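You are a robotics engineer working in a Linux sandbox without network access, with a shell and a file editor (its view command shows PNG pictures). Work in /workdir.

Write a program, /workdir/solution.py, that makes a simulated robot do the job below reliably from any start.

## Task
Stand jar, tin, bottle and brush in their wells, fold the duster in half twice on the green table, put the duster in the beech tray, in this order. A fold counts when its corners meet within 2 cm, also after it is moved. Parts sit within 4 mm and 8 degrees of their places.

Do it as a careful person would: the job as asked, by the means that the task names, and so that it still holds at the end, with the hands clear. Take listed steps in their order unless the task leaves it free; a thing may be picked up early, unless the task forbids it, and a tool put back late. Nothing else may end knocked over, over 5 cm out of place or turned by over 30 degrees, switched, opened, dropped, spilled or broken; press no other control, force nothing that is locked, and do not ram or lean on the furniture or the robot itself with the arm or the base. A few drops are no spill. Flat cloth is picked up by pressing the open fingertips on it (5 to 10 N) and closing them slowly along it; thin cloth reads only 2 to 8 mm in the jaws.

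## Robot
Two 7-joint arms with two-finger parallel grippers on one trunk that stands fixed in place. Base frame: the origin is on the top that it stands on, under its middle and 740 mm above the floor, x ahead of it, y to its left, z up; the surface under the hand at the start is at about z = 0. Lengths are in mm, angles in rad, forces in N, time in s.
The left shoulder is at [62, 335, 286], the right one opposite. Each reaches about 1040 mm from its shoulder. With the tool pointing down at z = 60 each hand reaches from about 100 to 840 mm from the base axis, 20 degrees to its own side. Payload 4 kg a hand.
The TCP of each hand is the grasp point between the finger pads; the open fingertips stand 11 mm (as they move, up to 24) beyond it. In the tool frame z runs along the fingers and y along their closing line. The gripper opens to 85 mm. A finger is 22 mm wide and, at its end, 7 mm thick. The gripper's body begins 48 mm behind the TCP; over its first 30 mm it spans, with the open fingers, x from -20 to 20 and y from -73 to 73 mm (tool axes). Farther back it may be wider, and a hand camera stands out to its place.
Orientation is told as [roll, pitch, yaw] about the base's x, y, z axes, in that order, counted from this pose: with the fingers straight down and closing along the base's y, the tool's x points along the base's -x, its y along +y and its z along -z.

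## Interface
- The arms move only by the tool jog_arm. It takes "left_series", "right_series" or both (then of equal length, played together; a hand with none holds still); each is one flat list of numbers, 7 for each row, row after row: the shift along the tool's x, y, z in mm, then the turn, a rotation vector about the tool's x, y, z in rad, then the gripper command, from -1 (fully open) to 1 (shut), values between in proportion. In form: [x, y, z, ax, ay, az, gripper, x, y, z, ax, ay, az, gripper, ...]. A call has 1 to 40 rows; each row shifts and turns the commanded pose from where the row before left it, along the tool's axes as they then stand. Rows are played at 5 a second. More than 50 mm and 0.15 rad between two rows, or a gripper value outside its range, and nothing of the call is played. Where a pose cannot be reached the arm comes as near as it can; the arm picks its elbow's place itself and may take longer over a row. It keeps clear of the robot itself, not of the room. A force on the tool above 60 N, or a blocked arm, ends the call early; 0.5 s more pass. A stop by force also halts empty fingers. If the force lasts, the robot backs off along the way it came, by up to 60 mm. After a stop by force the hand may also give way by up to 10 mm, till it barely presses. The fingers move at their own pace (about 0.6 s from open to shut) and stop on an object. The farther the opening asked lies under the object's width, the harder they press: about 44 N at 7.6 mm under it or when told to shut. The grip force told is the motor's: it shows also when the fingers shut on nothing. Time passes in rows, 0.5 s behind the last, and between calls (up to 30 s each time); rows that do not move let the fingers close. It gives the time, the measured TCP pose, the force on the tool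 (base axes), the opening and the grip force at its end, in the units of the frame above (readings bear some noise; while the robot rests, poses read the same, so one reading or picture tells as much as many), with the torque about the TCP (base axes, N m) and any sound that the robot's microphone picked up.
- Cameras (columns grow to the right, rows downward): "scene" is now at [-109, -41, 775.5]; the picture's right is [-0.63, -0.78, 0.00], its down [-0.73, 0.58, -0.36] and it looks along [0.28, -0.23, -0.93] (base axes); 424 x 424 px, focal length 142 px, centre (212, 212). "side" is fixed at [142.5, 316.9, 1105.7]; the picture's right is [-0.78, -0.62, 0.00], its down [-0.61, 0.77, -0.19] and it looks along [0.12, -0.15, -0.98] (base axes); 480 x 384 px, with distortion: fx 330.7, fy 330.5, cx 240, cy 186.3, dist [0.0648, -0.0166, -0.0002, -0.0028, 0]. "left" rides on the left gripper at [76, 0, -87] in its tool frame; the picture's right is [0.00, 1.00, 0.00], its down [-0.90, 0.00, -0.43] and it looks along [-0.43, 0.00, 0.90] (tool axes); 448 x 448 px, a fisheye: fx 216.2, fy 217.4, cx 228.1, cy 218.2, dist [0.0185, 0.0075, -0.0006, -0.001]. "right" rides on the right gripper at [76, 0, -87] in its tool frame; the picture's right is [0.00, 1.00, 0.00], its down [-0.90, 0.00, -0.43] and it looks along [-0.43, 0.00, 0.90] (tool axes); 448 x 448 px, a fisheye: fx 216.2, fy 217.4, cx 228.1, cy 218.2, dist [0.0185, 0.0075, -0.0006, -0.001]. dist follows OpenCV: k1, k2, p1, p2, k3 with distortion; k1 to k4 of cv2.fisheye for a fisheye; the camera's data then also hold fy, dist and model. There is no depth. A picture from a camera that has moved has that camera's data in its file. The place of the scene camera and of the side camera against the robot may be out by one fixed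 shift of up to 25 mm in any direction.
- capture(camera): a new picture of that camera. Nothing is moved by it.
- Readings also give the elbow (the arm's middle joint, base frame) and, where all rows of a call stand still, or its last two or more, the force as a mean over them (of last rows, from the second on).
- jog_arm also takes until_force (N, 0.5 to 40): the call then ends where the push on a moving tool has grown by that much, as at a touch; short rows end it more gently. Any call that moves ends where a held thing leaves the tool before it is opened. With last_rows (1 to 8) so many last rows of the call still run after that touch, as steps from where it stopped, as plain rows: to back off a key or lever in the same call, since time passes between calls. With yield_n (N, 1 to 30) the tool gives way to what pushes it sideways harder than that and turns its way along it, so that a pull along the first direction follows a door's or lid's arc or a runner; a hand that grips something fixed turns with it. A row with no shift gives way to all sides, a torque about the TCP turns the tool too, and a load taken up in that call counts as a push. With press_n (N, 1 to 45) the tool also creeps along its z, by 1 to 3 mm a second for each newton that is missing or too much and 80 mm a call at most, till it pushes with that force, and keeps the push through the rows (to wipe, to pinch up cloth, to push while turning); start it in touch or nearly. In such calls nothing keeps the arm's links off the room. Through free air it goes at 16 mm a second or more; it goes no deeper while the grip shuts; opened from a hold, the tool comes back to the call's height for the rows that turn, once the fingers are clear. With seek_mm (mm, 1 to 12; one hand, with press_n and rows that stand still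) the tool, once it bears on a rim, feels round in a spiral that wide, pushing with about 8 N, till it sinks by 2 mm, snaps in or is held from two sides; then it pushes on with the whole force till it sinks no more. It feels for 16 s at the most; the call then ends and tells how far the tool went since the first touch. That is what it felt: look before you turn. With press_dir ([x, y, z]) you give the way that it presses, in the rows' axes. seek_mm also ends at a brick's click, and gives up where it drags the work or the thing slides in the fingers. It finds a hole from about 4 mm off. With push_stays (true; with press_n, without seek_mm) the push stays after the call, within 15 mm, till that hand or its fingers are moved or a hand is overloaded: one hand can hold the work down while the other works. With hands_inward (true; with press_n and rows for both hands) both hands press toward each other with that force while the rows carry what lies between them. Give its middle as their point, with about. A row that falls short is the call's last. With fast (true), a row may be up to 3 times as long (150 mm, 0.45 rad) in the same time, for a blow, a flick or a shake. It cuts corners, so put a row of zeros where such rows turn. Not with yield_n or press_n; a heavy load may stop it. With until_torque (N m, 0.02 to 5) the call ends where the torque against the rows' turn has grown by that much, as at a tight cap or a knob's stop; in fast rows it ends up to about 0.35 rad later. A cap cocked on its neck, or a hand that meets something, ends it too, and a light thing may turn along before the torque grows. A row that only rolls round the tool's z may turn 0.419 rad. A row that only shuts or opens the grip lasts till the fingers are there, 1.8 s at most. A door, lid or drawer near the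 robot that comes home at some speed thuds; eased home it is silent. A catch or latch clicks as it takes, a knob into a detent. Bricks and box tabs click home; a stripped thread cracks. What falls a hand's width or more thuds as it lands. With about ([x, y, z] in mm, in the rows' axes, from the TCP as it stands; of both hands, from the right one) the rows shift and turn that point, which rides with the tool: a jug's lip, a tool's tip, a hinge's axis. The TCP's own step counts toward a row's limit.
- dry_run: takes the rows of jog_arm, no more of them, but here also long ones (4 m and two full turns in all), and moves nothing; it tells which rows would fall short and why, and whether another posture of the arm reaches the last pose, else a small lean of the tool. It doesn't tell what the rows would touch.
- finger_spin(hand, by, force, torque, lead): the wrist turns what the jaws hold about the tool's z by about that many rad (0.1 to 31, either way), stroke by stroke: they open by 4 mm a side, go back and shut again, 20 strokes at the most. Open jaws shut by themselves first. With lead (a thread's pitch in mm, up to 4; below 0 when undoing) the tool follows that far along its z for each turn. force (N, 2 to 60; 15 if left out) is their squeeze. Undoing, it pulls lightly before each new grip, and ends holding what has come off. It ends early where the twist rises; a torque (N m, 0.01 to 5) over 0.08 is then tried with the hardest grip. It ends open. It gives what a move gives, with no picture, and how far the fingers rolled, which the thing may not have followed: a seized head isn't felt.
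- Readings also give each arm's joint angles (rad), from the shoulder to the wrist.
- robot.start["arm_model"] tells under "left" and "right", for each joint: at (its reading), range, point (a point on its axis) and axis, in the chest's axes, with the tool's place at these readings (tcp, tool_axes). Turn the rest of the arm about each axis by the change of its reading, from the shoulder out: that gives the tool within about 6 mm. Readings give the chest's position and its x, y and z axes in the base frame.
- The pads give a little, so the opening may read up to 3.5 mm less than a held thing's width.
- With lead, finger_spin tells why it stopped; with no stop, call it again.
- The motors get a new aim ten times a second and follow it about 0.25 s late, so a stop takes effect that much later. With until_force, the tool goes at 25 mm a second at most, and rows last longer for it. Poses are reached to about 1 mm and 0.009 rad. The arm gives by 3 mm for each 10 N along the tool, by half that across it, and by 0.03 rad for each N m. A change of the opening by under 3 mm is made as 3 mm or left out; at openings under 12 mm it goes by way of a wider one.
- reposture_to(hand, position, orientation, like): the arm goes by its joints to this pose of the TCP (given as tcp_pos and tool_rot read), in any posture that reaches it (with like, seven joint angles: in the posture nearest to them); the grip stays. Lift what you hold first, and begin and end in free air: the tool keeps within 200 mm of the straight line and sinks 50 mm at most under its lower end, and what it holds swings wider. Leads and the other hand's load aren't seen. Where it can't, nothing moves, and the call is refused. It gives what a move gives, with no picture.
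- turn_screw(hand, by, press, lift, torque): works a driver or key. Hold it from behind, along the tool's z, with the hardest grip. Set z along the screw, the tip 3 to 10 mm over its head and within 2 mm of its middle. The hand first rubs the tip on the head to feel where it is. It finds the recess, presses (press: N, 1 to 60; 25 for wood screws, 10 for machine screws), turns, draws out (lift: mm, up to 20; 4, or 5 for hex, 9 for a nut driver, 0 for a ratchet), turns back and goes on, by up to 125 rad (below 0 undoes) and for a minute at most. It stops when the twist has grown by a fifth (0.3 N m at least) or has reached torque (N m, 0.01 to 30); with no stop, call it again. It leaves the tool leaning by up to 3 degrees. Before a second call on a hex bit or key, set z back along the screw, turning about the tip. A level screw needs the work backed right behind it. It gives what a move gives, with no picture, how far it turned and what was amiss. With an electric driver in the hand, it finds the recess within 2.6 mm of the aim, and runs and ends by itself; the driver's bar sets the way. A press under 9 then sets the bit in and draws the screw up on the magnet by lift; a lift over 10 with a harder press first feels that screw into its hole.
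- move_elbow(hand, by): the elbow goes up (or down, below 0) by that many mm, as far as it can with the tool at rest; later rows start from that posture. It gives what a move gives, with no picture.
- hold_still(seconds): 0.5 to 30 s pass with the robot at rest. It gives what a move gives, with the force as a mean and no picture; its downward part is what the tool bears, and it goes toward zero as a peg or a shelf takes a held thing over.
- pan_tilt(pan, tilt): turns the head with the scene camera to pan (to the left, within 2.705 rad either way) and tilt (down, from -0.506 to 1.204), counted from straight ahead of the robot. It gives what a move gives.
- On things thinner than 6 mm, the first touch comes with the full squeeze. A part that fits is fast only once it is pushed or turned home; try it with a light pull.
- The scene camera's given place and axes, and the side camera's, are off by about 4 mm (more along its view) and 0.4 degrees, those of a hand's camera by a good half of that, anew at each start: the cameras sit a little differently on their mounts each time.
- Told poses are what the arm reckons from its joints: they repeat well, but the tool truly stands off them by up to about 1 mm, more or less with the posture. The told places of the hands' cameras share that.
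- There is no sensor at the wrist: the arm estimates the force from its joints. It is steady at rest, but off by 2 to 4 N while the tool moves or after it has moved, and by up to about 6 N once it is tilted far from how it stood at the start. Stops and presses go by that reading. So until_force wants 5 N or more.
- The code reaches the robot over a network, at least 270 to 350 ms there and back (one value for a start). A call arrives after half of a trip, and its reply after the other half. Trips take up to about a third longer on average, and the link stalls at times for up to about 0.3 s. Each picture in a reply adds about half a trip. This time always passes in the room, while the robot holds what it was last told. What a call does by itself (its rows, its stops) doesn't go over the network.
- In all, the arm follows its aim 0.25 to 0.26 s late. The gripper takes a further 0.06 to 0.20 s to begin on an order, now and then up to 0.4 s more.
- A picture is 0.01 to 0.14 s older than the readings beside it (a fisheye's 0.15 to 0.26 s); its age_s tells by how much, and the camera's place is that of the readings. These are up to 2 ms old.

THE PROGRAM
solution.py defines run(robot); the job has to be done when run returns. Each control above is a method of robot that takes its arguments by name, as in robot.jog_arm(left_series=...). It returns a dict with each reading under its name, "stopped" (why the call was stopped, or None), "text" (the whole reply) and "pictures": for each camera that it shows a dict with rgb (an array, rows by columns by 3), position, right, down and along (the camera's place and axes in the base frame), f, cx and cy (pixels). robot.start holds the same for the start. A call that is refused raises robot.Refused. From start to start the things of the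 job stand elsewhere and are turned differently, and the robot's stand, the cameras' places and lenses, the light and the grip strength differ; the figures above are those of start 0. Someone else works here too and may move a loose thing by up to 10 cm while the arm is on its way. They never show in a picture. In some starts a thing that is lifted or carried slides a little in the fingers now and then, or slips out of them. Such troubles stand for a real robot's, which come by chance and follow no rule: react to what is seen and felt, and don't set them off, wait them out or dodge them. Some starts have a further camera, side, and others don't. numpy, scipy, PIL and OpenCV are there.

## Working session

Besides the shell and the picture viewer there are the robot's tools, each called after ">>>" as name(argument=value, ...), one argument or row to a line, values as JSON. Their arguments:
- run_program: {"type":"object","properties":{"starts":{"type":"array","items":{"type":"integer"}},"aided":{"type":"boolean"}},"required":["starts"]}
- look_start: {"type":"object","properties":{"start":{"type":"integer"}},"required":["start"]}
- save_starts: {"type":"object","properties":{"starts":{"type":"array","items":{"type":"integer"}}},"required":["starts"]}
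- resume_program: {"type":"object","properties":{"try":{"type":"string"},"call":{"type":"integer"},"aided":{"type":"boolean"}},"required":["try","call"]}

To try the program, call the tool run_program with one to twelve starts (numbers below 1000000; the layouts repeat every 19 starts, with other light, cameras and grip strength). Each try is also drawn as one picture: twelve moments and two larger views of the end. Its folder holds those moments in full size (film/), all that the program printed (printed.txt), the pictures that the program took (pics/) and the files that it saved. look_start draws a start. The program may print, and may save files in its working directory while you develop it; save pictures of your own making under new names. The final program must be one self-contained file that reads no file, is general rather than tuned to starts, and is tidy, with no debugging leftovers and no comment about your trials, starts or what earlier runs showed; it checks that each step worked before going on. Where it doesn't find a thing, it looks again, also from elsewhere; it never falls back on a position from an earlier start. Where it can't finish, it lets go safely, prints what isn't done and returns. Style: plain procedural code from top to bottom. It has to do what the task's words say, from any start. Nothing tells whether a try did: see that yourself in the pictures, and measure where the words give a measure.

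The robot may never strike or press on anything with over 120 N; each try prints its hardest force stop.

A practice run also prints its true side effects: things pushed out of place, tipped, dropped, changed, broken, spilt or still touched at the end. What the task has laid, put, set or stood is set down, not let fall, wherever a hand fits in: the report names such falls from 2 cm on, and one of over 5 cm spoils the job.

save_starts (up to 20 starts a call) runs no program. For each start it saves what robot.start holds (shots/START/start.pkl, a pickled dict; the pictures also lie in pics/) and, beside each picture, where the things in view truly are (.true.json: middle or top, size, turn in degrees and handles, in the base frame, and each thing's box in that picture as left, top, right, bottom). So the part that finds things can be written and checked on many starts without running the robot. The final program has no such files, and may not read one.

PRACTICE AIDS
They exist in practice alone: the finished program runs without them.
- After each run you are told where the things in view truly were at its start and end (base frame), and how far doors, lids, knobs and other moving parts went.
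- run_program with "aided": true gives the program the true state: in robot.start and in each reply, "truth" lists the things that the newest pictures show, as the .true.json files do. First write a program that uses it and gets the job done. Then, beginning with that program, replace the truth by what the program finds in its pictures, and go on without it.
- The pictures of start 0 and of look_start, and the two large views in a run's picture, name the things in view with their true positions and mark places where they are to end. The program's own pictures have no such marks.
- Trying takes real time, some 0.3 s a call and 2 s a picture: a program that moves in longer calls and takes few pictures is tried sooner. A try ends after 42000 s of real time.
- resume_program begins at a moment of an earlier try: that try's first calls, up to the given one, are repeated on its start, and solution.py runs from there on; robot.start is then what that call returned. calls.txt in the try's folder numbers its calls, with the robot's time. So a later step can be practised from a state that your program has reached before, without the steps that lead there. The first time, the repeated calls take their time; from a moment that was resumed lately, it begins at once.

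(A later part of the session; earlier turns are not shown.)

```bash
cd /workdir; cat src/h_duster_moves.py; cat src/i_tow.py
```

```text
# ---------------------------------------------------------------- handling the duster

PINCH_OPENING = 38.0
# The most that the jaws read on one pinched layer of cloth.
ONE_LAYER = 2.75
DICE = np.random.default_rng(0)
LEANS = np.arange(-1.2, 1.21, 0.1)
# The stations of the fingertips when hanging cloth is laid down. Its hem is dragged a little as soon as it touches, which
# draws its corners out. Each is: how far from the end, in hanging lengths and in drags, and the height in hanging lengths.
LAY_CURVE = np.array([(1.03, 1.15, 1.15), (1.0, 1.0, 1.01), (0.9, 0.78, 0.9), (0.79, 0.3, 0.79), (0.5, 0.07, 0.5), (0.2, 0, 0.21), (0, 0, 0)])


def reaching(hand, tips, facing, lean, way):
    """The poses with shut fingertips at `tips` that lean by `lean`, and along `way` as far as reach demands."""
    leans = lean[..., None, :] + way[..., None, :] * LEANS[:, None]
    costs = (strain(hand, tip_pose(tips[..., None, :], tool_axes(facing[..., None], leans))) + 0.4 * LEANS ** 2
             + 9 * (norm(leans) > 0.72 + tips[..., 2:] / 600))
    return tip_pose(tips, tool_axes(facing, lean + way * LEANS[np.argmin(costs, -1)][..., None]))


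def holding(hand, tips, facing, lean=np.zeros(3)):
    """The poses that hold cloth at `tips`."""
    return reaching(hand, tips, facing + 0 * tips[..., 0], lean, unit(at_height(tips - SHOULDER[hand])))


def pinching(hand, tips, facing, lean=np.zeros(3)):
    """The poses that pinch cloth under `tips`: they lean only so that both fingertips stay level."""
    return reaching(hand, at_height(tips, ground(tips)), facing, lean, heading(facing))


def tips_of(pose):
    return pose[0] + pose[1][..., 2] * tip_length(0.0)


def over(pose, height, opening):
    """A pinching pose with the fingers this far open and their lowest edges this much higher."""
    return tip_pose(tips_of(pose) + UP * (height + 11 * abs(pose[1][2, 0])), pose[1], opening)


def hand_cost(hand, poses):
    """How hard these poses are for one arm near the cloth; from 1 on they should not be tried."""
    points = in_base(poses, hand_hull(PINCH_OPENING)[::3])
    return (strain(hand, poses) + tight(room_gap(hand, poses), 10, 50) + 0.3 * norm(lean_of(poses[1])) ** 2
            + 0.02 * wrap(facing_of(poses[1]) - angle_of(poses[0] - SHOULDER[hand])) ** 2 + missed_cost(hand, poses)
            + tight(things_gap(points, ("duster", "board")), 8, 30)
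            + tight(things_gap(points, set(scene["solids"]) - {"board"}), -1, 2))


def solo_cost(hand, poses):
    """The same while the other arm is parked."""
    return hand_cost(hand, poses) + tight(arm_gap(hand, poses, scene["park"][OTHER[hand]]), 25, 80)


def pair_cost(poses):
    """The same for both arms together. The hands may come closer to each other than the links, whose places are less sure."""
    gaps = ball_gaps("left", poses["left"], poses["right"])
    links = np.minimum(gaps[..., :11, :].min((-1, -2)), gaps[..., :11].min((-1, -2)))
    return np.maximum(*(hand_cost(hand, poses[hand]) for hand in HANDS)) + tight(gaps.min((-1, -2)), -2, 25) + tight(links, 20, 90)


def footing_cost(poses, opening=PINCH_OPENING):
    """How badly the open fingertips stand at these poses: both should be on the table, and at one height."""
    tips = tips_of(poses)[..., None, :] + poses[1][..., None, :, 1] * np.linspace(-1, 1, 5)[:, None] * (opening / 2 + 7)
    heights = np.array([ground(tips, margin) for margin in (-10, 10)])
    return np.ptp(heights, axis=(0, -1)) / 6 + tight(-box_distance(tips, scene["table"]).max(-1), 0, 10)


def reach_cost(hand, points):
    """A rough and quick measure of how hard it is for a hand to work at these points."""
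    offset = at_height(points - SHOULDER[hand])
    return tight(norm(offset), 170, 330) + tight(-norm(offset), -860, -620) + tight(SIDE[hand] * angle_of(offset), -1.55, -1.2)


def lying_cost(points, stays=True):
    """How bad it is for cloth to lie at these points or, where it does not stay, to be dragged over them."""
    tall = np.min([box_distance(points, scene["solids"][name][0]) for name in ("holder", "tray")], 0)
    uneven = (0.5 * tight(-box_distance(points, scene["table"]), -15, 35)
              + 0.6 * np.minimum(tight(box_distance(points, scene["solids"]["board"][0]), -10, 20), 1.5))
    costs = tight(tall, 0, 35) + tight(feet_gap(points), -5, 30) + np.where(stays, uneven, np.minimum(uneven / 3, 0.4))
    return costs.max(-1) + costs.mean(-1)


def lanes(hang, drag, width, hands):
    """Free lanes in reach of the hands: the middles of their front ends, their directions and their costs."""
    ends = grid(scene["table"][0], 750, 20).reshape(-1, 3)
    ends = ends[(ends[:, 0] > 0) & (lying_cost(ends[:, None]) < 2.5) & (np.max([reach_cost(hand, ends) for hand in hands], 0) < 1.5)]
    backs = np.r_[np.linspace(-HEM, hang + 10, 7), hang + drag * np.array([0.4, 0.7, 1.0])]
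    back, aside = (a.ravel()[:, None] for a in np.meshgrid(backs, np.linspace(-width / 2, width / 2, 7)))
    ways = heading(scene["table"][1] + np.arange(36) * np.pi / 18)
    costs = np.array([lying_cost(ends[:, None] - way * back + across(way) * aside, back[:, 0] < hang + 11) for way in ways])
    return np.broadcast_to(ends, costs.shape + (3,)), np.broadcast_to(ways[:, None], costs.shape + (3,)), costs


def best_lanes(ends, ways, costs, each=5):
    """Keep a few cheap lanes of each direction that lie apart from each other."""
    rows, costs, kept = np.arange(len(costs)), costs.copy(), []
    for _ in range(each):
        columns = np.argmin(costs, 1)
        kept.append((ends[rows, columns], ways[rows, columns], costs[rows, columns]))
        costs[norm(ends - ends[rows, columns, None]) < 35] = np.inf
    ends, ways, costs = (np.concatenate(part) for part in zip(*kept))
    good = costs < costs.min() + 3
    return ends[good], ways[good], costs[good]


def laying_tips(ends, ways, hang, drag):
    """The stations of the fingertips on the lanes."""
    back = hang * LAY_CURVE[:, :1] + drag * LAY_CURVE[:, 1:2]
    return at_height(ends[..., None, :] - ways[..., None, :] * back, np.maximum(hang * LAY_CURVE[:, 2], 11.0))


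def holds(hand):
    return arm[hand, "opening"] < 1 and opening_of(hand) > 0.5


def step_aside(poses):
    """One hand is to wait aside while the other swings between its pose and its park. Gives that hand and where it waits."""
    ring = heading(np.arange(12) * np.pi / 6)
    shifts = np.concatenate([np.zeros((1, 3))] + [ring * far + UP * rise for far in (50, 100, 160) for rise in (0, 120)])
    options = []
    for hand in HANDS:
        other = OTHER[hand]
        sweep = from_polar(other, np.linspace(to_polar(other, poses[other]), to_polar(other, scene["park"][other]), 12))
        steps = shifted(poses[hand], shifts[:, None] * np.array([0.25, 0.6, 1.0])[:, None])
        steps = steps[0], np.broadcast_to(steps[1], steps[0].shape + (3,))
        costs = (pair_cost({hand: steps, other: poses[other]}).max(-1) + norm(shifts) / 400
                 + tight(arm_gap(hand, (steps[0][:, -1:], steps[1][:, -1:]), sweep).min(-1), 20, 110))
        options.append((costs.min(), hand, shifted(poses[hand], shifts[np.argmin(costs)])))
    return min(options, key=lambda option: option[0])[1:]


def approach(poses, opening):
    """Bring one hand, or both, to these poses over the cloth."""
    if len(poses) == 1:
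        (hand, pose), = poses.items()
        go(hand, pose, opening=opening)
        return
    hand, wait = step_aside(poses)
    for each, pose in ((hand, wait), (OTHER[hand], poses[OTHER[hand]])):
        (go if each == hand else travel)(each, pose, opening=opening)
        raise_elbow(each, 40)
    if not move(hand, poses[hand]):
        arm[hand, "missed"].append(poses[hand])
        raise Trouble("the hands cannot come so close to each other")


def part_hands():
    """Take two hands that have worked together out of each other's way."""
    hand, wait = step_aside({hand: pose_of(hand) for hand in HANDS})
    move(hand, wait)
    park(OTHER[hand])


def gather(poses, width, depth, pace=7.5):
    """Press the open fingertips on the cloth at these poses, shut them slowly and lift a little."""
    jog({hand: [over(pose, 30, width)] for hand, pose in poses.items()})
    levels = dict.fromkeys(poses, -depth)
    if not jog({hand: [over(pose, -depth, width)] for hand, pose in poses.items()}, pressing=True, until_force=14 + 2 * depth):
        for hand, pose in poses.items():
            if not move(hand, over(pose, -depth, width), until_force=6) and not arm["readings"]["stopped"]:
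                arm[hand, "missed"].append(pose)
                raise Trouble(f"the {hand} hand cannot reach the duster there")
            levels[hand] = max(pose_of(hand)[0][2] - over(pose, 0, width)[0][2] - 2, -depth)
    print("pressed", levels, [arm["readings"][hand + "_contact_force"][2] for hand in poses])  # DEBUG
    openings = [*np.arange(width, 0, -pace), 0.0, 0.0, 0.0]
    jog({hand: [over(pose, levels[hand] + 0.6 * (1 - opening / width), opening) for opening in openings] for hand, pose in poses.items()},
        dict.fromkeys(poses, openings), pressing=True)
    arm["shut"] = [opening_of(hand) for hand in poses]  # DEBUG
    jog({hand: [over(pose, levels[hand] + height, 0.0) for height in (4, 8, 25)] for hand, pose in poses.items()})
    print("lifted", [opening_of(hand) for hand in poses])  # DEBUG
    arm["lifted"] = [opening_of(hand) for hand in poses]  # DEBUG


def pinch(poses, width=PINCH_OPENING, depth=1.0, pace=7.5):
    """Bring one hand or both to the cloth and pick it up at these poses."""
    approach({hand: over(pose, 90, width) for hand, pose in poses.items()}, width)
    gather(poses, width, depth, pace)
    for hand in poses:
        if not holds(hand):
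            raise Trouble(f"the {hand} hand has not caught the duster")


def catch_both_layers(plan):
    """The first hand is to hold two layers. While its opening tells of only one, it pinches anew close by."""
    hand, width = plan["first"], plan["opening"]
    pose = plan["take"][hand]
    inward = unit(tips_of(plan["take"][OTHER[hand]]) - tips_of(pose))
    for bite, aside in ((-5.0, 0.0), (0.0, -5.0), (7.0, 5.0), (-7.0, 8.0)):
        if opening_of(hand) > ONE_LAYER:
            return
        print("again", hand, opening_of(hand), bite, aside)  # DEBUG
        arm["again"] = arm.get("again", []) + [opening_of(hand)]  # DEBUG
        move(hand, over(pose, 4, 0.0))
        jog({hand: [over(pose, height, width) for height in (4, 4, 4, 12)]}, {hand: [width] * 4})
        gather({hand: shifted(pose, inward * bite + across(inward) * aside)}, width, plan["depth"])
    if opening_of(hand) <= ONE_LAYER:
        raise Trouble("only the upper layer of the duster comes up")


def carry(paths, step):
    """Take the cloth through the hands' poses. If one of two hands loses it, the other goes on."""
    for _ in range(3):
        jog({hand: list(zip(*path)) for hand, path in paths.items()}, step=step)
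        if not any(holds(hand) for hand in paths):
            raise Trouble("the duster has slipped out of the fingers")
        misses = np.max([norm(path[0] - pose_of(hand)[0]) for hand, path in paths.items()], 0)
        if misses[-1] < 12:
            return
        print("carry", arm["readings"]["stopped"], misses.round())  # DEBUG
        ahead = min(np.argmin(misses) + 1, len(misses) - 1)
        if not arm["readings"]["stopped"]:
            for hand, path in paths.items():
                arm[hand, "missed"] += [(path[0][ahead], path[1][ahead])] * (f"{hand} hand out of reach" in arm["readings"]["text"])
        paths = {hand: (path[0][ahead:], path[1][ahead:]) for hand, path in paths.items()}


def let_go(hands, opening=30.0, ahead=np.zeros(3)):
    """Set the cloth down, open the fingers and draw them out of it, upward and a little ahead."""
    for _ in hands:
        heights = {hand: tips_of(pose_of(hand))[2] - ground(tips_of(pose_of(hand))) for hand in hands}
        if max(heights.values()) > 20:
            jog({hand: [shifted(pose_of(hand), UP * min(14 - heights[hand], 0))] for hand in hands}, until_force=8)
    for hand in hands:
        arm[hand, "opening"] = opening
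    jog({hand: [shifted(pose_of(hand), UP * rise + ahead * min(rise, 40)) for rise in (0, 0, 0, 8, 28, 60, 110)] for hand in hands})
    if len(hands) == 2:
        part_hands()


def expect_duster(middle):
    scene["solids"]["duster"] = (at_height(middle), 0.0, 250.0, 250.0), 60.0


def carry_alone(hand, body, path, height, step):
    """Peel the pinched cloth off the table toward its body, swing it over to a lane and lay it along the path."""
    shares = np.array([0.0, 0.2, 0.5, 0.8, 1.0])
    start = tips_of(pose_of(hand))
    carry({hand: holding(hand, at_height(start + (body - start) * shares[:, None], np.linspace(start[2], height, 5)),
                         facing_of(pose_of(hand)[1]))}, step)
    above_lane = holding(hand, at_height(tips_of(path)[0], height), facing_of(path[1][0]))
    travel(hand, above_lane, lowest=min(above_lane[0][2], pose_of(hand)[0][2]), step=step + 10)
    carry({hand: path}, step)


def pair_takes(points, inwards, style):
    """The ways to pinch at two points, from which the directions `inwards` lead toward each other.

    Each is: its cost, the index of the left hand's point, the hands' spins against those directions,
    how far the wrists lean apart, and the poses.
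    """
    takes = []
    close = norm(points[0] - points[1]).min() < 230
    for first, apart in itertools.product((0, 1), (0.0, 0.2) if close else (0.0,)):
        leans = -max(apart, style["tilt"]) * inwards[0], -apart * inwards[1]
        choices = [[(spin, pinching(hand, points[index], angle_of(inwards[index]) + spin, leans[index])) for spin in (0, np.pi)]
                   for hand, index in zip(HANDS, (first, 1 - first))]
        for left, right in itertools.product(*choices):
            poses = {"left": left[1], "right": right[1]}
            tilt = -np.sum(lean_of(poses[HANDS[first]][1]) * inwards[0], -1)
            cost = (pair_cost(poses) + sum(footing_cost(pose, style["opening"]) for pose in poses.values()) + apart
                    + 50 * style["tilt"] * np.maximum(style["tilt"] - 0.1 - tilt, 0) ** 2)
            takes.append((cost, first, (left[0], right[0]), max(apart, 0.4 * style["tilt"]), poses))
    return takes


def line_cost(middles, ways, style):
    """How hard it is to pinch in this style at both ends of these lines."""
    points = middles - ways * style["span"] / 2, middles + ways * style["span"] / 2
    return np.min([take[0] for take in pair_takes(points, (ways, -ways), style)], 0)


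def pair_lanes(style):
    """Good lanes for both hands to lay the cloth on in this style."""
    ends, ways, costs = lanes(style["hang"], style["drag"], style["width"], HANDS)
    for back in (0, style["hang"] + style["drag"]):
        sides = [ends - ways * back + across(ways) * sign * style["span"] / 2 for sign in (1, -1)]
        costs = costs + np.minimum(*(reach_cost("left", a) + reach_cost("right", b) for a, b in (sides, sides[::-1]))) / 2
    return best_lanes(ends, ways, costs + norm(ends - scene["solids"]["duster"][0][0]) / 3000)


def plan_pair(points, inwards, body, style, ends, ways, costs):
    """Plan to lift the cloth at two points, stretch it and lay it on one of the lanes.

    The cloth on the side `body` of the points is to trail behind them.
    """
    span, hang = style["span"], style["hang"]
    best = {"cost": np.inf}
    lay = laying_tips(ends, ways, hang, style["drag"])
    shares = np.linspace(0, 1, 6)[:-1, None]
    lead = ways[:, None] * style["lead"] * np.r_[0 * shares, np.linspace(0, 1, len(LAY_CURVE))[:, None]]
    top = at_height(np.mean(points, 0) + unit(body) * style["draw"], lay[0, 0, 2])
    arch = UP * 90 * (norm(lay[:, :1] - top) > 200)[..., None] * (shares > 0)
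    middles = np.concatenate([top + (lay[:, :1] - top) * shares + arch, lay], 1)
    for take_cost, first, spins, apart, poses in sorted(pair_takes(points, inwards, style), key=lambda take: take[0])[:4]:
        if take_cost > 4 or take_cost + costs.min() > best["cost"]:
            break
        line = unit(points[first] - points[1 - first])
        swings = wrap(angle_of(across(ways) * np.sign(across(line) @ body)) - angle_of(line))
        lines = heading(angle_of(line) + swings[:, None] * np.r_[shares[:, 0], np.ones(len(LAY_CURVE))])
        paths = {hand: holding(hand, middles + lines * SIDE[hand] * span / 2, angle_of(-lines * SIDE[hand]) + spin,
                               lines * SIDE[hand] * (apart + 0.1 * (span < 170)) + lead) for hand, spin in zip(HANDS, spins)}
        hem = (middles - UP * hang)[:, :5, None] + lines[:, :5, None] * np.linspace(-0.5, 0.5, 7)[:, None] * style["width"]
        total = (take_cost + costs + 1.5 * pair_cost(paths).max(-1) + 0.1 * np.abs(swings)
                 + sum(np.sum((lean_of(path[1][:, -1]) - lead[:, -1]) * ways, -1) ** 2 for path in paths.values())
                 + np.max(tight(things_gap(hem, ("duster", "board", "tray")), 0, 25) + tight(feet_gap(hem).min(-1), -10, 30), -1))
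        index = np.argmin(total)
        if total[index] < best["cost"]:
            best = dict(style, cost=total[index], take=poses, first=HANDS[first], middle=ends[index] - ways[index] * hang / 2, way=ways[index],
                        lines=lines[index], paths={hand: (path[0][index], path[1][index]) for hand, path in paths.items()})
    return best


def span_of(poses):
    return norm(tips_of(poses["left"]) - tips_of(poses["right"]))


def lift_and_lay(plan):
    """Pinch with both hands, lift the cloth until it hangs, stretch it until it is taut, and lay it on its lane."""
    def stations(first, last, span):
        slack = plan["lines"][first:last] * (plan["span"] - span) / 2
        return {hand: (path[0][first:last] - SIDE[hand] * slack, path[1][first:last]) for hand, path in plan["paths"].items()}

    print("pair", round(plan["cost"], 2), round(plan["span"]), [tips_of(plan["take"][hand]).round().tolist() for hand in HANDS], "->",  # DEBUG
          [tips_of(plan["paths"][hand])[-1].round().tolist() for hand in HANDS], plan["way"].round(2))  # DEBUG
    arm["plan"] = plan  # DEBUG
    pinch(plan["take"], plan["opening"], plan["depth"])
    if plan["tilt"]:
        catch_both_layers(plan)
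    span = min(span_of(plan["take"]), plan["span"])
    carry(stations(0, 1, span), plan["step"])
    if span < plan["span"] - 5:
        jog({hand: list(zip(*path)) for hand, path in stations(0, 1, plan["span"]).items()}, until_force=5)
        span = span_of({hand: pose_of(hand) for hand in HANDS}) - 6 * bool(arm["readings"]["stopped"])
        print("taut", round(span), arm["readings"]["stopped"], [(arm["readings"][hand + "_contact_force"], opening_of(hand)) for hand in HANDS])  # DEBUG
    carry(stations(1, 6, span), plan["step"])
    carry(stations(6, None, span), 22)
    expect_duster(plan["middle"])
    let_go(HANDS, plan["release"], plan["way"] * max(plan["lead"], 0))


# ---------------------------------------------------------------- towing the folded duster to the tray

# The folded duster is towed by its closed corner. Its four loose corners trail on the table, where they stay together.
# These are the fingers' opening astride that corner, their height in the tow, and how far behind them the loose corners trail.
STRADDLE, TOW_HEIGHT, TOW_LENGTH = 84.0, 85.0, 145.0
# The way of the fingertips into the tray: along its diagonal from its middle, and their height.
STOWING = np.array([(-150.0, TOW_HEIGHT), (-70.0, 72.0), (0.0, 52.0), (50.0, 34.0), (90.0, 16.0)])
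TOW_TURN = np.pi / 12


def tow_key(tails, angles, spins):
    """States of the tow as points: the place of the loose corners, the duster's heading, and the hand's spin against it."""
    return np.concatenate([at_height(tails, 1000 * spins), 150 * heading(angles)], -1)


def trailing_cost(tails, ways):
    """How bad it is for the towed duster to trail here."""
    ahead, aside = np.array([(0, 0), (55, 50), (55, -50), (115, 85), (115, -85), (85, 0), (165, 0)], float).T[..., None]
    points = tails[:, None] + ways[:, None] * ahead + across(ways)[:, None] * aside
    holder, board, tray = (box_distance(points, scene["solids"][name][0]) for name in ("holder", "board", "tray"))
    return np.max(tight(holder, -10, 30) + tight(feet_gap(points), -10, 25) + tight(tray + ahead.T / 4, -5, 25) + 0.1 * (board < 0)
                  + tight(np.abs(aside.T) / 2 - box_distance(points, scene["table"]), 0, 40), -1)


def stowing_path(hand, way, spin):
    """The poses that draw the duster over the tray's rim and lay it down along the diagonal `way`."""
    tips = at_height(scene["solids"]["tray"][0][0] + way * STOWING[:, :1], STOWING[:, 1])
    return holding(hand, tips, angle_of(way) + spin, way * np.linspace(0, 0.3, len(tips))[:, None])


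def map_tows():
    """Find the best way into the tray from each state of the tow."""
    tray, angle = scene["solids"]["tray"][0][:2]
    hand = min(HANDS, key=lambda hand: reach_cost(hand, tray))
    places = grid(tray, 1400, 25).reshape(-1, 3)
    places = places[(box_distance(places, scene["table"]) < 0) & (norm(places - SHOULDER[hand]) < 1000)]
    index, angles, spins = (a.ravel() for a in np.meshgrid(range(len(places)), angle + np.arange(0, 2 * np.pi - 0.1, TOW_TURN), (0, np.pi)))
    tails = places[index]
    tips = at_height(tails + heading(angles) * TOW_LENGTH, TOW_HEIGHT)
    costs = trailing_cost(tails, heading(angles))
    keep = (costs < 4) & (reach_cost(hand, tips) < 2) & (np.abs(wrap(angles + spins - angle_of(tips - SHOULDER[hand]))) < 2.7)
    tails, tips, angles, spins, costs = (a[keep] for a in (tails, tips, angles, spins, costs))
    for part in np.array_split(np.arange(len(tips)), 20):
        costs[part] += solo_cost(hand, holding(hand, tips[part], angles[part] + spins[part])) ** 2
    tree, goal = cKDTree(tow_key(tails, angles, spins)), len(tails)
    links = []
    for ahead, turn_by in itertools.product((0, 50), (-TOW_TURN, 0, TOW_TURN)):
        misses, nexts = tree.query(tow_key(tails + heading(angles + turn_by / 2) * ahead, angles + turn_by, spins))
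        weights = (ahead + 250 * abs(turn_by) + misses) * (0.001 + (costs + costs[nexts]) / 200)
        links += [np.array([weights, nexts, np.arange(goal)])[:, misses < 18]]
    entries, ways = np.full(goal, np.inf), np.zeros((goal, 3))
    for way, spin in itertools.product(heading(angle + np.arange(0.5, 4) * np.pi / 2), (0, np.pi)):
        path = stowing_path(hand, way, spin)
        misses, skews = norm(tips - tips_of(path)[0]), wrap(angles - angle_of(way))
        near = (misses < 40) & (np.abs(skews) < 0.9) & (spins == spin)
        cost = np.max(strain(hand, path) + tight(room_gap(hand, path), 10, 50) + missed_cost(hand, path))
        entries[near], ways[near] = (2 * cost + costs + 3 * skews ** 2 + misses / 100)[near], way
    links += [np.array([entries, np.full(goal, goal), np.arange(goal)])[:, entries < 20]]
    weights, targets, sources = np.concatenate(links, 1)
    graph = csr_matrix((weights, (targets.astype(int), sources.astype(int))), (goal + 1, goal + 1))
    totals, nexts = dijkstra(graph, indices=goal, return_predecessors=True)
    scene["tows"] = dict(hand=hand, tree=tree, totals=np.minimum(totals, 30), nexts=nexts, tips=tips, angles=angles, ways=ways)


def tow_starts(points, ways):
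    """For each spin of the hand astride closed corners that point along `ways`: (cost, spin, poses, first state of the tow)."""
    tows, starts = scene["tows"], []
    for spin in (0, np.pi):
        poses = pinching(tows["hand"], points, angle_of(ways) + spin)
        misses, states = tows["tree"].query(tow_key(points - ways * 185, angle_of(ways), spin))
        cost = (solo_cost(tows["hand"], poses) + footing_cost(poses, STRADDLE) + 2 * norm(lean_of(poses[1])) ** 2
                + tows["totals"][states] + (misses / 40) ** 2)
        starts.append((cost, spin, poses, states))
    return starts


def plan_tow(point, way):
    """Plan to take the folded duster by its closed corner and tow it into the tray."""
    tows = scene["tows"]
    cost, spin, take, state = min(tow_starts(point, way), key=lambda start: start[0])
    if cost > 20:
        return dict(cost=cost)
    states = [state]
    while tows["nexts"][states[-1]] < len(tows["tips"]):
        states.append(tows["nexts"][states[-1]])
    tips, angles = (ndimage.gaussian_filter1d(a, 0.8, 0, mode="nearest") for a in (tows["tips"][states], np.unwrap(tows["angles"][states])))
    way = tows["ways"][states[-1]]
    paths = holding(tows["hand"], tips, angles + spin), stowing_path(tows["hand"], way, spin)
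    return dict(cost=cost, hand=tows["hand"], take=take, way=way, path=tuple(np.concatenate([a[:-1], b]) for a, b in zip(*paths)))
```

```bash
cd /workdir; cat src/g_duster_sight.py; cat dev/harness.py dev/x40.py dev/x50.py
```

```text
# ---------------------------------------------------------------- seeing the duster

# The duster is a square with a white stripe along each edge; near each corner two stripes cross.
DUSTER, HEM = 312.0, 24.0
CROSSES_APART = DUSTER - 2 * HEM
STRIPE_ANGLES = np.radians(np.arange(0, 180, 5))


def slid(image, offset):
    """The image of a 2 mm grid, read at this offset from each of its points."""
    matrix = np.float32([[1, 0, offset[1] / 2], [0, 1, offset[0] / 2]])
    return cv2.warpAffine(image, matrix, image.shape[::-1], flags=cv2.INTER_LINEAR | cv2.WARP_INVERSE_MAP)


def read_at(sight, image, points):
    """The values of one of the sight's images at these points."""
    return sample(image, (np.asarray(points) - sight["points"][0, 0])[..., 1::-1] / 2)


def stripes_of(rgb, blue):
    """For each direction, how surely each point lies on a white stripe with blue cloth beside it."""
    red = np.log(rgb[..., 0] + 6)
    warmth = red - np.log(rgb[..., 2] + 6)
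    maps = []
    for way in heading(STRIPE_ANGLES):
        lines = [sum(slid(image, way * s) for s in (-4, 0, 4)) / 3 for image in (red, warmth, blue)]
        reds, warmths, blues = ([slid(line, across(way) * s) for s in (-10, 10)] for line in lines)
        maps.append(np.clip((lines[0] - np.maximum(*reds)) / 0.3, 0, 1) * np.maximum(*blues)
                    * np.clip((lines[1] - np.minimum(*warmths) - 0.1) / 0.2, 0, 1) * above(-lines[1], -0.25, 0.05))
    return np.array(maps, np.float32)


def follow_stripe(sight, ridges, point, angle):
    """Points along the stripe from this point on, in this direction, 4 mm apart."""
    turns, asides = (a.ravel() for a in np.meshgrid(np.radians([0, -5, 5, -10, 10, -15, 15]), [0, -1, 1]))
    points, last_seen = [point], 0
    while len(points) - last_seen < 6 and len(points) < 85:
        ways = heading(angle + turns)
        steps = points[-1] + 4 * ways + across(ways) * asides[:, None]
        row, column = np.clip((steps - sight["points"][0, 0])[:, :2].T / 2, 0, len(sight["points"]) - 1)
        layer = np.round((angle + turns) / STRIPE_ANGLES[1]) % len(STRIPE_ANGLES)
        scores = ndimage.map_coordinates(ridges, [layer, row, column], order=1)
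        best = np.argmax(scores - 0.25 * np.abs(turns) - 0.01 * np.abs(asides)) if scores.max() > 0.33 else 0
        points.append(steps[best])
        angle += turns[best] / 2
        if scores[best] > 0.33:
            last_seen = len(points) - 1
    return points[:last_seen + 1]


def straight_part(trace):
    """The longest part of a trace that keeps to one direction."""
    ways = unit(trace[4:] - trace[:-4])
    for count in range(min(len(ways), int(DUSTER / 4) - 2), 0, -1):
        for first in range(len(ways) - count + 1):
            part = trace[first:first + count + 4]
            if (ways[first:first + count] @ unit(part[-1] - part[0])).min() > 0.85:
                return part
    return trace


def traces_of(sight):
    """The visible pieces of stripe, longest first, each as a row of points 4 mm apart."""
    ridges = np.array([cv2.GaussianBlur(layer, (0, 0), 1.3) for layer in sight["stripes"]])
    strength = ridges.max(0) * ndimage.binary_dilation(sight["mask"], iterations=3)
    unused, traces = np.ones_like(strength), []
    for _ in range(30):
        index = np.unravel_index(np.argmax(strength * unused), strength.shape)
        if strength[index] * unused[index] < 0.55:
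            break
        angle = np.angle(np.sum(ridges[(slice(None), *index)] ** 2 * np.exp(2j * STRIPE_ANGLES))) / 2
        point = at_height(sight["points"][index])
        trace = follow_stripe(sight, ridges, point, angle + np.pi)[::-1] + follow_stripe(sight, ridges, point, angle)[1:]
        trace = straight_part(np.array(trace))
        if len(trace) > 10 and read_at(sight, unused, trace).mean() > 0.4 and read_at(sight, strength, trace).mean() > 0.55:
            traces.append(trace)
        for near in (point, *trace):
            cv2.circle(unused, tuple(int(v) for v in np.round((near - sight["points"][0, 0])[1::-1] / 2)), 4, 0, -1)
    return sorted(traces, key=len, reverse=True)


def crosses_of(sight):
    """The corners that lie open, best first: (score, the cross's place, the two directions of its long arms)."""
    stripes, count = sight["stripes"], len(STRIPE_ANGLES)
    arms = []
    for index, way in enumerate(heading(np.r_[STRIPE_ANGLES, STRIPE_ANGLES + np.pi])):
        exact = stripes[index % count]
        loose = ndimage.maximum_filter(np.max([stripes[(index + turn_by) % count] for turn_by in (-2, 0, 2)], 0), 3)
        long_arm = (slid(loose, way * 30) + slid(loose, way * 44)) / 2
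        arms.append((slid(exact, way * -14) + 0.02) * (slid(exact, way * 14) + 0.02) * (0.15 + 0.85 * long_arm)
                    * (1 - 0.8 * slid(exact, way * -36)))
    scores = np.array([(arms[index] * arms[(index + count // 2) % (2 * count)]) ** 0.25 for index in range(2 * count)])
    best, turns = scores.max(0) * sight["mask"], scores.argmax(0)
    crosses = []
    while best.max() > 0.5 and len(crosses) < 5:
        index = np.unravel_index(np.argmax(best), best.shape)
        distance = norm(sight["points"] - sight["points"][index])
        weights = np.maximum(best - 0.6 * best[index], 0) * (distance < 7)
        way = heading(turns[index] * np.pi / count)
        crosses.append((float(best[index]), at_height(np.tensordot(weights, sight["points"], 2) / weights.sum()),
                        np.array([way, across(way)])))
        best = best * (distance > 18)
    return crosses


def read_duster(view, middle, z=3.0):
    """What a view shows of the duster: its outline, its stripes and its open corners. None if it is not there."""
    points = grid(middle, 320, 2, z)
    pixels = project(view, points)
    seen = sample(view["free"], pixels) > 0.9
    blue = (sample(view["blue"], pixels) * (seen & (box_distance(points, scene["table"]) < 80))).astype(np.float32)
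    sight = {"points": points, "view": view, "stripes": stripes_of(sample(view["rgb"], pixels), blue)}
    disc = cv2.getStructuringElement(cv2.MORPH_ELLIPSE, (9, 9))
    mask = cv2.morphologyEx(cv2.medianBlur((blue > 0.5).astype(np.uint8), 3), cv2.MORPH_CLOSE, disc)
    sight["mask"] = mask = ndimage.binary_fill_holes(largest_part(mask))
    sight["area"] = 4.0 * mask.sum() / DUSTER ** 2
    if sight["area"] < 0.05:
        return None
    sight["whole"] = seen[ndimage.binary_dilation(mask, iterations=3)].all() and not (mask[[0, -1]].any() or mask[:, [0, -1]].any())
    sight["outline"] = at_height(points[mask & ~ndimage.binary_erosion(mask)])
    centre, size, degrees = cv2.minAreaRect(sight["outline"][:, :2].astype(np.float32))
    sight["box"] = at_height(centre), math.radians(degrees), *size
    sight["crosses"], sight["traces"] = crosses_of(sight), traces_of(sight)
    return sight


def look_at_duster(distance=400.0, thickness=3.0):
    """Look straight down on all of the duster."""
    sight = None
    for attempt in range(4):
        middle = scene["solids"]["duster"][0][0]
        view = look_at(middle, distance + 40 * attempt)
        sight = read_duster(view, middle, thickness + ground(middle))
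        if sight is None:
            find_duster(sweep_table(), scene["table"][0], 750)
            continue
        scene["solids"]["duster"] = sight["box"], 60.0
        if sight["whole"] and norm(sight["box"][0] - middle) < distance / 4:
            break
    if sight is None:
        raise Trouble("the duster cannot be made out")
    report(sight)  # DEBUG
    return sight


def extent(sight, start, way, breadth=30.0):
    """How far the duster reaches from a point along a direction."""
    lines = start + across(way) * np.linspace(-breadth / 2, breadth / 2, 7)[:, None, None] + way * np.arange(0.5, 330)[:, None]
    return read_at(sight, sight["mask"].astype(np.float32), lines).sum(-1).mean()


def stripe_at(sight, point, way, reach=20.0):
    """How far along `way` from the point a stripe runs across; NaN if none does."""
    steps = np.arange(-reach, reach + 0.5)
    layers = (round(angle_of(across(way)) / STRIPE_ANGLES[1]) + np.arange(-3, 4)) % len(STRIPE_ANGLES)
    lines = point + across(way) * np.linspace(-10, 10, 5)[:, None, None] + way * steps[:, None]
    values = read_at(sight, sight["stripes"][layers].max(0), lines).mean(0)
    weights = np.maximum(values - 0.5 * values.max(), 0) * (np.abs(steps - steps[np.argmax(values)]) < 8)
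    return weights @ steps / weights.sum() if values.max() > 0.35 else np.nan


def middle_lines(sight):
    """The middle lines that can be told from a straight edge of the spread duster.

    Each is: how far it is in doubt, its points on the two side stripes, and the way from the straight edge to it.
    """
    lines = []
    for (_, a, _), (_, b, _) in itertools.combinations(sight["crosses"], 2):
        if abs(norm(b - a) - CROSSES_APART) > 9:
            continue
        middle, along = (a + b) / 2, unit(b - a)
        inward = across(along) * np.sign(across(along) @ (sight["box"][0] - middle))
        places = middle + along * np.array([-70, 0, 70])[:, None] + inward * np.array([0, CROSSES_APART])[:, None, None]
        near, far = (np.array([stripe_at(sight, place, inward, 30) for place in row]) for row in places)
        far[box_distance(places[1], scene["table"]) > -8] = 0
        points = np.array([a, b]) + inward * (CROSSES_APART / 2 + np.mean(near) / 2 + np.minimum(far[[0, 2], None], 0) / 4)
        if np.isnan(points).any():
            continue
        sides = np.array([stripe_at(sight, point, way) for point, way in zip(points, (-along, along))])
        points = points + np.array([-along, along]) * np.nan_to_num(sides)[:, None]
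        hems = np.array([extent(sight, point, way) for point, way in zip(points, (-along, along))])
        doubts = [np.abs(near).max(), np.abs(far).max() / 2, abs(norm(b - a) - CROSSES_APART), abs(sides.sum()) / 2,
                  np.abs(hems - HEM).max() / 2]
        print("line", near.round(1), far.round(1), round(norm(b - a)), sides.round(1), hems.round(1))  # DEBUG
        if not np.isnan(doubts).any():
            lines.append((max(doubts), points, inward))
    return lines


def half_of(sight):
    """Measure the duster after one fold. None if it does not look like that."""
    middle, angle, length, width = sight["box"]
    if not (0.43 < sight["area"] < 0.6 and 295 < max(length, width) < 345 and 140 < min(length, width) < 195):
        return None
    for inward in heading(angle + np.array([0, np.pi]) + np.pi / 2 * (length > width)):
        points = middle - inward * 54 + across(inward) * np.array([-90, 90])[:, None]
        points = points + inward * np.array([[stripe_at(sight, point, inward, 25)] for point in points])
        if not np.isnan(points).any():
            break
    else:
        return None
    base, along = points.mean(0), unit(points[1] - points[0])
    inward = -across(along)
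    depths, hems = (np.array([extent(sight, base + along * s, way) for s in (-105, 0, 105)]) for way in (inward, -inward))
    ends = np.array([[extent(sight, base + inward * s, way) for way in (-along, along)] for s in (25, 100)])
    sides = np.array([[stripe_at(sight, base + inward * s + way * CROSSES_APART / 2, way) for way in (-along, along)] for s in (25, 100)])
    shifts = (ends[:, 1] - ends[:, 0]) / 2
    half = dict(inward=inward, hem=base + along * shifts[0] - inward * (hems[1] - 1.5),
                fold=base + along * shifts[1] + inward * depths[1], depths=depths, hems=hems, ends=ends, sides=sides)
    half["error"] = max(2 * np.abs(depths - (CROSSES_APART / 2 - 1)).max(), np.abs(ends.sum(1) - DUSTER).max())
    print("half", depths.round(1), hems.round(1), ends.round(1).tolist(), sides.round(1).tolist())  # DEBUG
    return half


def quarter_of(sight):
    """Measure the duster after two folds. None if it does not look like that."""
    middle, angle, length, width = sight["box"]
    if not (0.19 < sight["area"] < 0.35 and 135 < min(length, width) and max(length, width) < 200):
        return None
    for first in heading(angle + np.arange(4) * np.pi / 2):
        ways = np.array([first, across(first)])
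        points = middle + ways[:, None] * 54 + ways[::-1, None] * np.array([-40, 20])[:, None]
        offsets = np.array([[stripe_at(sight, point, way, 25) for point in pair] for pair, way in zip(points, ways)])
        if not np.isnan(offsets).any():
            break
    else:
        return None
    points = points + ways[:, None] * offsets[..., None]
    alongs = unit(points[:, 1] - points[:, 0])
    cross = points[0, 0] + alongs[0] * np.linalg.solve(alongs[:, :2].T, (points[1, 0] - points[0, 0])[:2])[0]
    ways = alongs[::-1]
    depths, hems = (np.array([[extent(sight, cross - side * s, sign * way, 20.0) for s in (0, 50, 100)] for way, side in zip(ways, alongs)])
                    for sign in (-1, 1))
    closed = -unit(ways.sum(0))
    reach = sight["outline"] @ closed
    quarter = dict(ways=ways, cross=cross, closed=closed, corner=sight["outline"][reach > reach.max() - 3].mean(0), depths=depths, hems=hems)
    quarter["error"] = max(2 * np.abs(depths[:, 0] - CROSSES_APART / 2).max(), np.abs(hems[:, 0] - HEM).max())
    print("quarter", depths.round(1).tolist(), hems.round(1).tolist())  # DEBUG
    return quarter


# ================= development harness
import time, pickle, traceback
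class Spy:
    def __init__(s,robot):
        s.r=robot; s.start=robot.start; s.Refused=robot.Refused; s.n=0; s.truth=robot.start.get('truth'); s.k=0; s.quiet=False; s.t0=time.time()
    def __getattr__(s,name):
        f=getattr(s.r,name)
        def g(**k):
            r=f(**k); s.n+=1
            if r.get('truth'): s.truth=r['truth']
            odd=[l for l in r['text'].split('\n') if not l.startswith(('left_','right_','chest','head','time','left joints','right joints','truth'))and l.strip() and 'as much as was asked' not in l and 'sank and bears' not in l]
            if name=='capture':
                s.k+=1
                if not s.quiet: print(f'   [{s.n}] picture v{s.k:03d} {k["camera"]}')
                pickle.dump(dict(picture=r['pictures'][k['camera']],camera=k['camera'],truth=r.get('truth'),readings={a:b for a,b in arm['readings'].items() if a not in('pictures','truth')},
                                 scene={a:b for a,b in scene.items() if 'views' not in a}),open(f'v{s.k:03d}.pkl','wb'))
            elif odd and name!='dry_run': print(f'   [{s.n}] {name} t={r.get("time_s")}',[o[:200] for o in odd])
            return r
        return g
def truth(name):
    T=arm['robot'].truth; T=T['things'] if isinstance(T,dict) else T
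    for t in T:
        if name in t['name'] and 'centre' in t: return t
def show(h):
    r=arm['readings']; print('   ',h,r[h+'_tcp_pos'],r[h+'_tool_rot'],'F',r[h+'_contact_force'],'open',r[h+'_opening'],'ff',r[h+'_finger_force'],r[h+'_joint angles'],'elbow off',round(float(norm(elbow_and_wrist(h,pose_of(h))[0]-r[h+'_elbow']))))
def clock(tag=''): print(f'   == {tag} call {arm["robot"].n} sim {arm["readings"]["time_s"]} wall {time.time()-arm["robot"].t0:.0f}')

import builtins
_log=open('log.txt','w')
def print(*a,**k):
    """everything goes to log.txt; only marked lines to the console"""
    builtins.print(*a,file=_log,flush=True)
    if a and isinstance(a[0],str) and a[0].startswith(('TROUBLE','Not ','!')): builtins.print(*a)
def resume(robot,run,k):
    """take up the scene of an earlier run's k-th picture"""
    spy=Spy(robot); arm['robot']=spy; note(robot.start)
    scene.update(pickle.load(open(f'/workdir/runs/{run}/v{k:03d}.pkl','rb'))['scene'])
    for h in HANDS: arm[h,'opening'],arm[h,'load'],arm[h,'missed']=opening_of(h),NO_LOAD,[]
    return spy
def true_corners():
    t=truth('duster') if arm['robot'].truth else None
    return None if t is None else np.array(t['own_corners'])
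def report(sight):
    C=true_corners(); k=arm['robot'].k
    print(f'sight v{k:03d} t={arm["readings"]["time_s"]:.0f} area {sight["area"]:.2f} whole {sight["whole"]}',[(round(c[0],2),c[1][:2].round().tolist()) for c in sight['crosses']])
    if C is not None: print('   true',C.round().tolist(),truth('duster')['lies_open'],'gaps',[round(float(norm(C[i]-C[j]))) for i in range(4) for j in range(i)])
    cv2.imwrite(f's{k:03d}.png',draw_sight(sight,C))
def draw_sight(sight,C=None):
    P=sight['points']; im=sample(sight['view']['rgb'],project(sight['view'],P)).clip(0,255).astype(np.uint8)[::-1,::-1,::-1].copy()
    px=lambda p:tuple(int(round(v)) for v in ((P[-1,-1]-p)[1::-1]/2))
    for p in sight['outline'][::3]: im[px(p)[::-1]]=(0,255,255)
    for k,t in enumerate(sight['traces'][:3]):
        if len(t)>20: cv2.polylines(im,[np.array([px(p) for p in t])],False,((0,160,0),(0,140,255),(0,0,0))[k],1); cv2.putText(im,str(4*len(t)-4),px(t[len(t)//2]),0,.35,(0,255,255))
    for s,p,arms in sight['crosses']:
        for a in arms: cv2.line(im,px(p),px(p+a*16),(0,0,255),1)
        cv2.putText(im,f'{s:.1f}',px(p-arms.sum(0)*25),0,.35,(255,255,255))
    for q in (C if C is not None else []): cv2.circle(im,px(q),2,(255,0,255),-1)
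    return im
# end of shared
def closeup(point,name,hands=HANDS,slant=0.0,side=None,dist=140,half=45):
    v=look_at(point,dist,list(hands),slant=slant,side=side); c=project(v,point); r=half*v['f']/norm(point-v['position'])
    g=np.stack(np.meshgrid(np.linspace(-r,r,300),np.linspace(-r,r,300)),-1)+c
    im=bgr8(sample(v['rgb'],g))
    C=true_corners()
    for q in (C if C is not None else []): cv2.circle(im,tuple(int(x) for x in (project(v,q)-c+r)/r*150),2,(255,0,255),-1)
    cv2.putText(im,name,(2,12),0,.45,(255,255,255)); arm.setdefault('crops',[]).append(im); save_crops(); return v
def bgr8(im): return np.clip(im,0,255).astype(np.uint8)[...,::-1].copy()
def save_crops(n=5):
    ims=list(arm['crops'])
    while len(ims)%n: ims.append(ims[0]*0)
    cv2.imwrite('/workdir/out/crops.png' if False else 'crops.png',np.vstack([np.hstack(ims[k:k+n]) for k in range(0,len(ims),n)]))

import json
def gaps():
    C=true_corners(); return [] if C is None else [round(float(norm(C[i]-C[j]))) for i in range(4) for j in range(i)]
def shot(tag,cam,point,half=170,n=5):
    v=capture(cam); c=project(v,point); r=half*v['f']/norm(point-v['position'])
    g=np.stack(np.meshgrid(np.linspace(-r,r,300),np.linspace(-r,r,300)),-1)
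    flip=-1 if v['axes'][2,1]>0 else 1
    im=bgr8(sample(v['rgb'],flip*g+c))
    cv2.putText(im,tag,(2,12),0,.45,(0,255,255)); arm.setdefault('crops',[]).append(im); save_crops(n)
def rel(tag,way,look=True):
    if look: capture('scene')
    C=true_corners(); m=C.mean(0); a=across(way)
    print('!',tag,' '.join(f'({(c-m)@way:.0f},{(c-m)@a:.0f},z{c[2]:.0f})' for c in C),[opening_of(h) for h in HANDS])
def plain(x):
    if isinstance(x,dict): return {k:plain(v) for k,v in x.items() if k not in('paths','take','path','lines')}
    return np.round(x,3).tolist() if isinstance(x,(np.ndarray,np.floating)) else x
OUT=[]; CAP=1300
class Enough(BaseException): pass
def record(stage,sight,m,smoothed=False):
    if stage==0 and arm['readings']['time_s']>CAP: raise Enough
    C=true_corners(); p=arm.get('plan') or {}
    d=dict(stage=stage,v=arm['robot'].k,call=arm['robot'].n,t=arm['readings']['time_s'],area=sight['area'],smoothed=smoothed,C=None if C is None else C.tolist(),m=plain(m),plan=plain(p),lifted=arm.get('lifted'),shut=arm.get('shut'),tray=bool(ground(sight['box'][0])==TRAY_FLOOR))
    if 'paths' in p: d['leans']=[lean_of(p['paths'][h][1][-1]).round(2).tolist() for h in HANDS]; d['swing']=float(wrap(angle_of(p['lines'][-1])-angle_of(p['lines'][0]))); d['takeleans']=[lean_of(p['take'][h][1]).round(2).tolist() for h in HANDS]
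    open('rec.jsonl','a').write(json.dumps(d,default=float)+'\n')
    g=gaps()
    if g and stage!=0: OUT.append(f'F{d["t"]:.0f}' if stage=='flat' else ('x' if m is None else 'h' if 'fold' in m else 't' if d['tray'] else 'q')+str(sorted(g)[1] if stage==1 else max(g)))
def held(tag,hand,way):
    if arm['robot'].truth:
        capture('scene'); C=true_corners()
        if C is not None:
            C=C-tips_of(pose_of(hand)); a=across(way)
            print(tag,' '.join(f'({c@way:.0f},{c@a:.0f},{c[2]:.0f})' for c in C),opening_of(hand))
def run(robot):
    spy=Spy(robot); spy.quiet=True
    try:
        begin(spy); stand_in_wells(); OUT.append(f'I{arm["readings"]["time_s"]:.0f}')
        for h in HANDS: calibrate(h)
        clock('items'); fold_and_stow()
    except Trouble as t: print('TROUBLE',t)
    except Enough: OUT.append('cap')
    except Exception: print('TROUBLE',traceback.format_exc()[-600:])
    print('!',' '.join(OUT))
import random
RNG=random.Random()
class Redo(BaseException): pass
def rel_c(way,origin):
    C=true_corners()
    return None if C is None else np.c_[(C-origin)@way,(C-origin)@across(way),C[:,2]].round().astype(int).tolist()
def g3(C): C=np.array(C); return round(max(norm(a-b) for a in C for b in C))
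def state(tag,D,s,out):
    q=quarter_of(s); C=true_corners(); m=at_height(C.mean(0))
    E=dict(tag=tag,v=arm['robot'].k,area=round(s['area'],3),C=rel_c(out,m),q=plain(q),t=arm['readings']['time_s'],call=arm['robot'].n); D['states'].append(E)
    reach=s['outline']@out; tip=s['outline'][reach>reach.max()-6].mean(0)
    try: look_at(tip-out*20+UP*(5+ground(tip)),135); E['close']=arm['robot'].k
    except Trouble: pass
    OUT.append(f'{tag}{g3(E["C"])}'); return g3(E['C'])
def square(s,out,bite,ratio):
    reach,aside=s['outline']@out,s['outline']@across(out); tip=aside[reach>reach.max()-bite]
    point=out*(reach.max()-bite+11)+across(out)*(tip.min()+tip.max())/2; W=min(np.ptp(tip)+14,84.)
    opts=[]
    for hand,spin in itertools.product(HANDS,(0,np.pi)):
        P=pinching(hand,point,angle_of(out)+spin); opts.append((solo_cost(hand,P)+footing_cost(P,W)+3*norm(lean_of(P[1]))**2,hand,P))
    c,hand,P=min(opts,key=lambda o:o[0])
    if c>2: return None
    approach({hand:over(P,90,W)},W); move(hand,over(P,25,W)); jog({hand:[over(P,-4,W)]},pressing=True,until_force=20)
    w=2*bite*ratio; os_=[*np.arange(W,w,-4.),w,w,w]
    jog({hand:[over(P,-4,o) for o in os_]},{hand:os_},pressing=True); F=arm['readings'][hand+'_contact_force'][2]; got=opening_of(hand)
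    jog({hand:[over(P,h,W) for h in (2,4,4,12,40,100)]},{hand:[W]*6})
    return dict(W=round(W),F=F,got=got,lean=round(float(norm(lean_of(P[1]))),2))
_psf=plan_second_fold
def plan_second_fold(half):
    o,c=RNG.choice(((40.,17.5),(56.,24.),(32.,11.))); SECOND_FOLD['opening']=o; arm['again']=[]
    half=dict(half,hem=half['hem']+half['inward']*(c-17.5),fold=half['fold']+half['inward']*(o-40)/2*0.9)
    C=true_corners(); plan=_psf(half)
    arm['fold2']=dict(o=o,C=rel_c(half['inward'],half['hem']),err=float(half['error']),cost=float(plan['cost']),drag=plan.get('drag'),call=arm['robot'].n)
    return plan
_lt=look_at_tray
def look_at_tray(): pass
_record=record
def record(stage,sight,m,smoothed=False):
    _record(stage,sight,m)
    if stage!=2: return
    OUT.pop()
    global TOW_HEIGHT,TOW_LENGTH
    D=dict(f=arm.get('fold2'),again=arm.get('again'),lifted=arm.get('lifted'),states=[],way=arm['plan']['way'].tolist())
    try:
        if m is None or 'fold' in m: OUT.append('x'+str(max(gaps()))); D['C']=true_corners().tolist(); D['v']=arm['robot'].k; return
        out=-m['closed']; g=state('q',D,sight,out)
        if g>70: raise Redo
        if g>16 or RNG.random()<.4:
            for n in range(2):
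                V=dict(bite=RNG.choice((20,28)),ratio=RNG.choice((.8,.5,.2))); V['r']=square(sight,out,V['bite'],V['ratio'])
                if V['r'] is None: break
                sight=look_at_duster(240.,6.); g=state('s',D,sight,out); D['states'][-1]['V']=V
                if g<17 or g>60: break
        if g<36:
            TOW_HEIGHT,TOW_LENGTH=RNG.choice(((85.,145.),(120.,110.))); STOWING[:2,1]=TOW_HEIGHT,(72 if TOW_HEIGHT<100 else 85)
            _lt(); stow(sight,m); p=arm['plan']; D['tow']=dict(h=TOW_HEIGHT,cost=float(p['cost']),lifted=arm['lifted'],n=len(p['path'][0]))
            sight=look_at_duster(240.,6.); state('t',D,sight,-p['way']); D['tray']=plain(dict(m=scene['solids']['tray'][0][0],way=p['way']))
        raise Redo
    finally: open('stow.jsonl','a').write(json.dumps(D,default=float)+'\n')
_fs=fold_and_stow
def fold_and_stow():
    while True:
        try: _fs()
        except Redo: pass
CAP=1300
_run=run
def run(robot):
    if robot.start['time_s']<5: return _run(robot)
    spy=resume(robot,'062_start11',6); spy.quiet=True; arm['plan']=dict(way=UP); RNG.seed(3)
    s=look_at_duster(240.,6.)
    try: record(2,s,quarter_of(s))
    except Redo: print('!',OUT)
```

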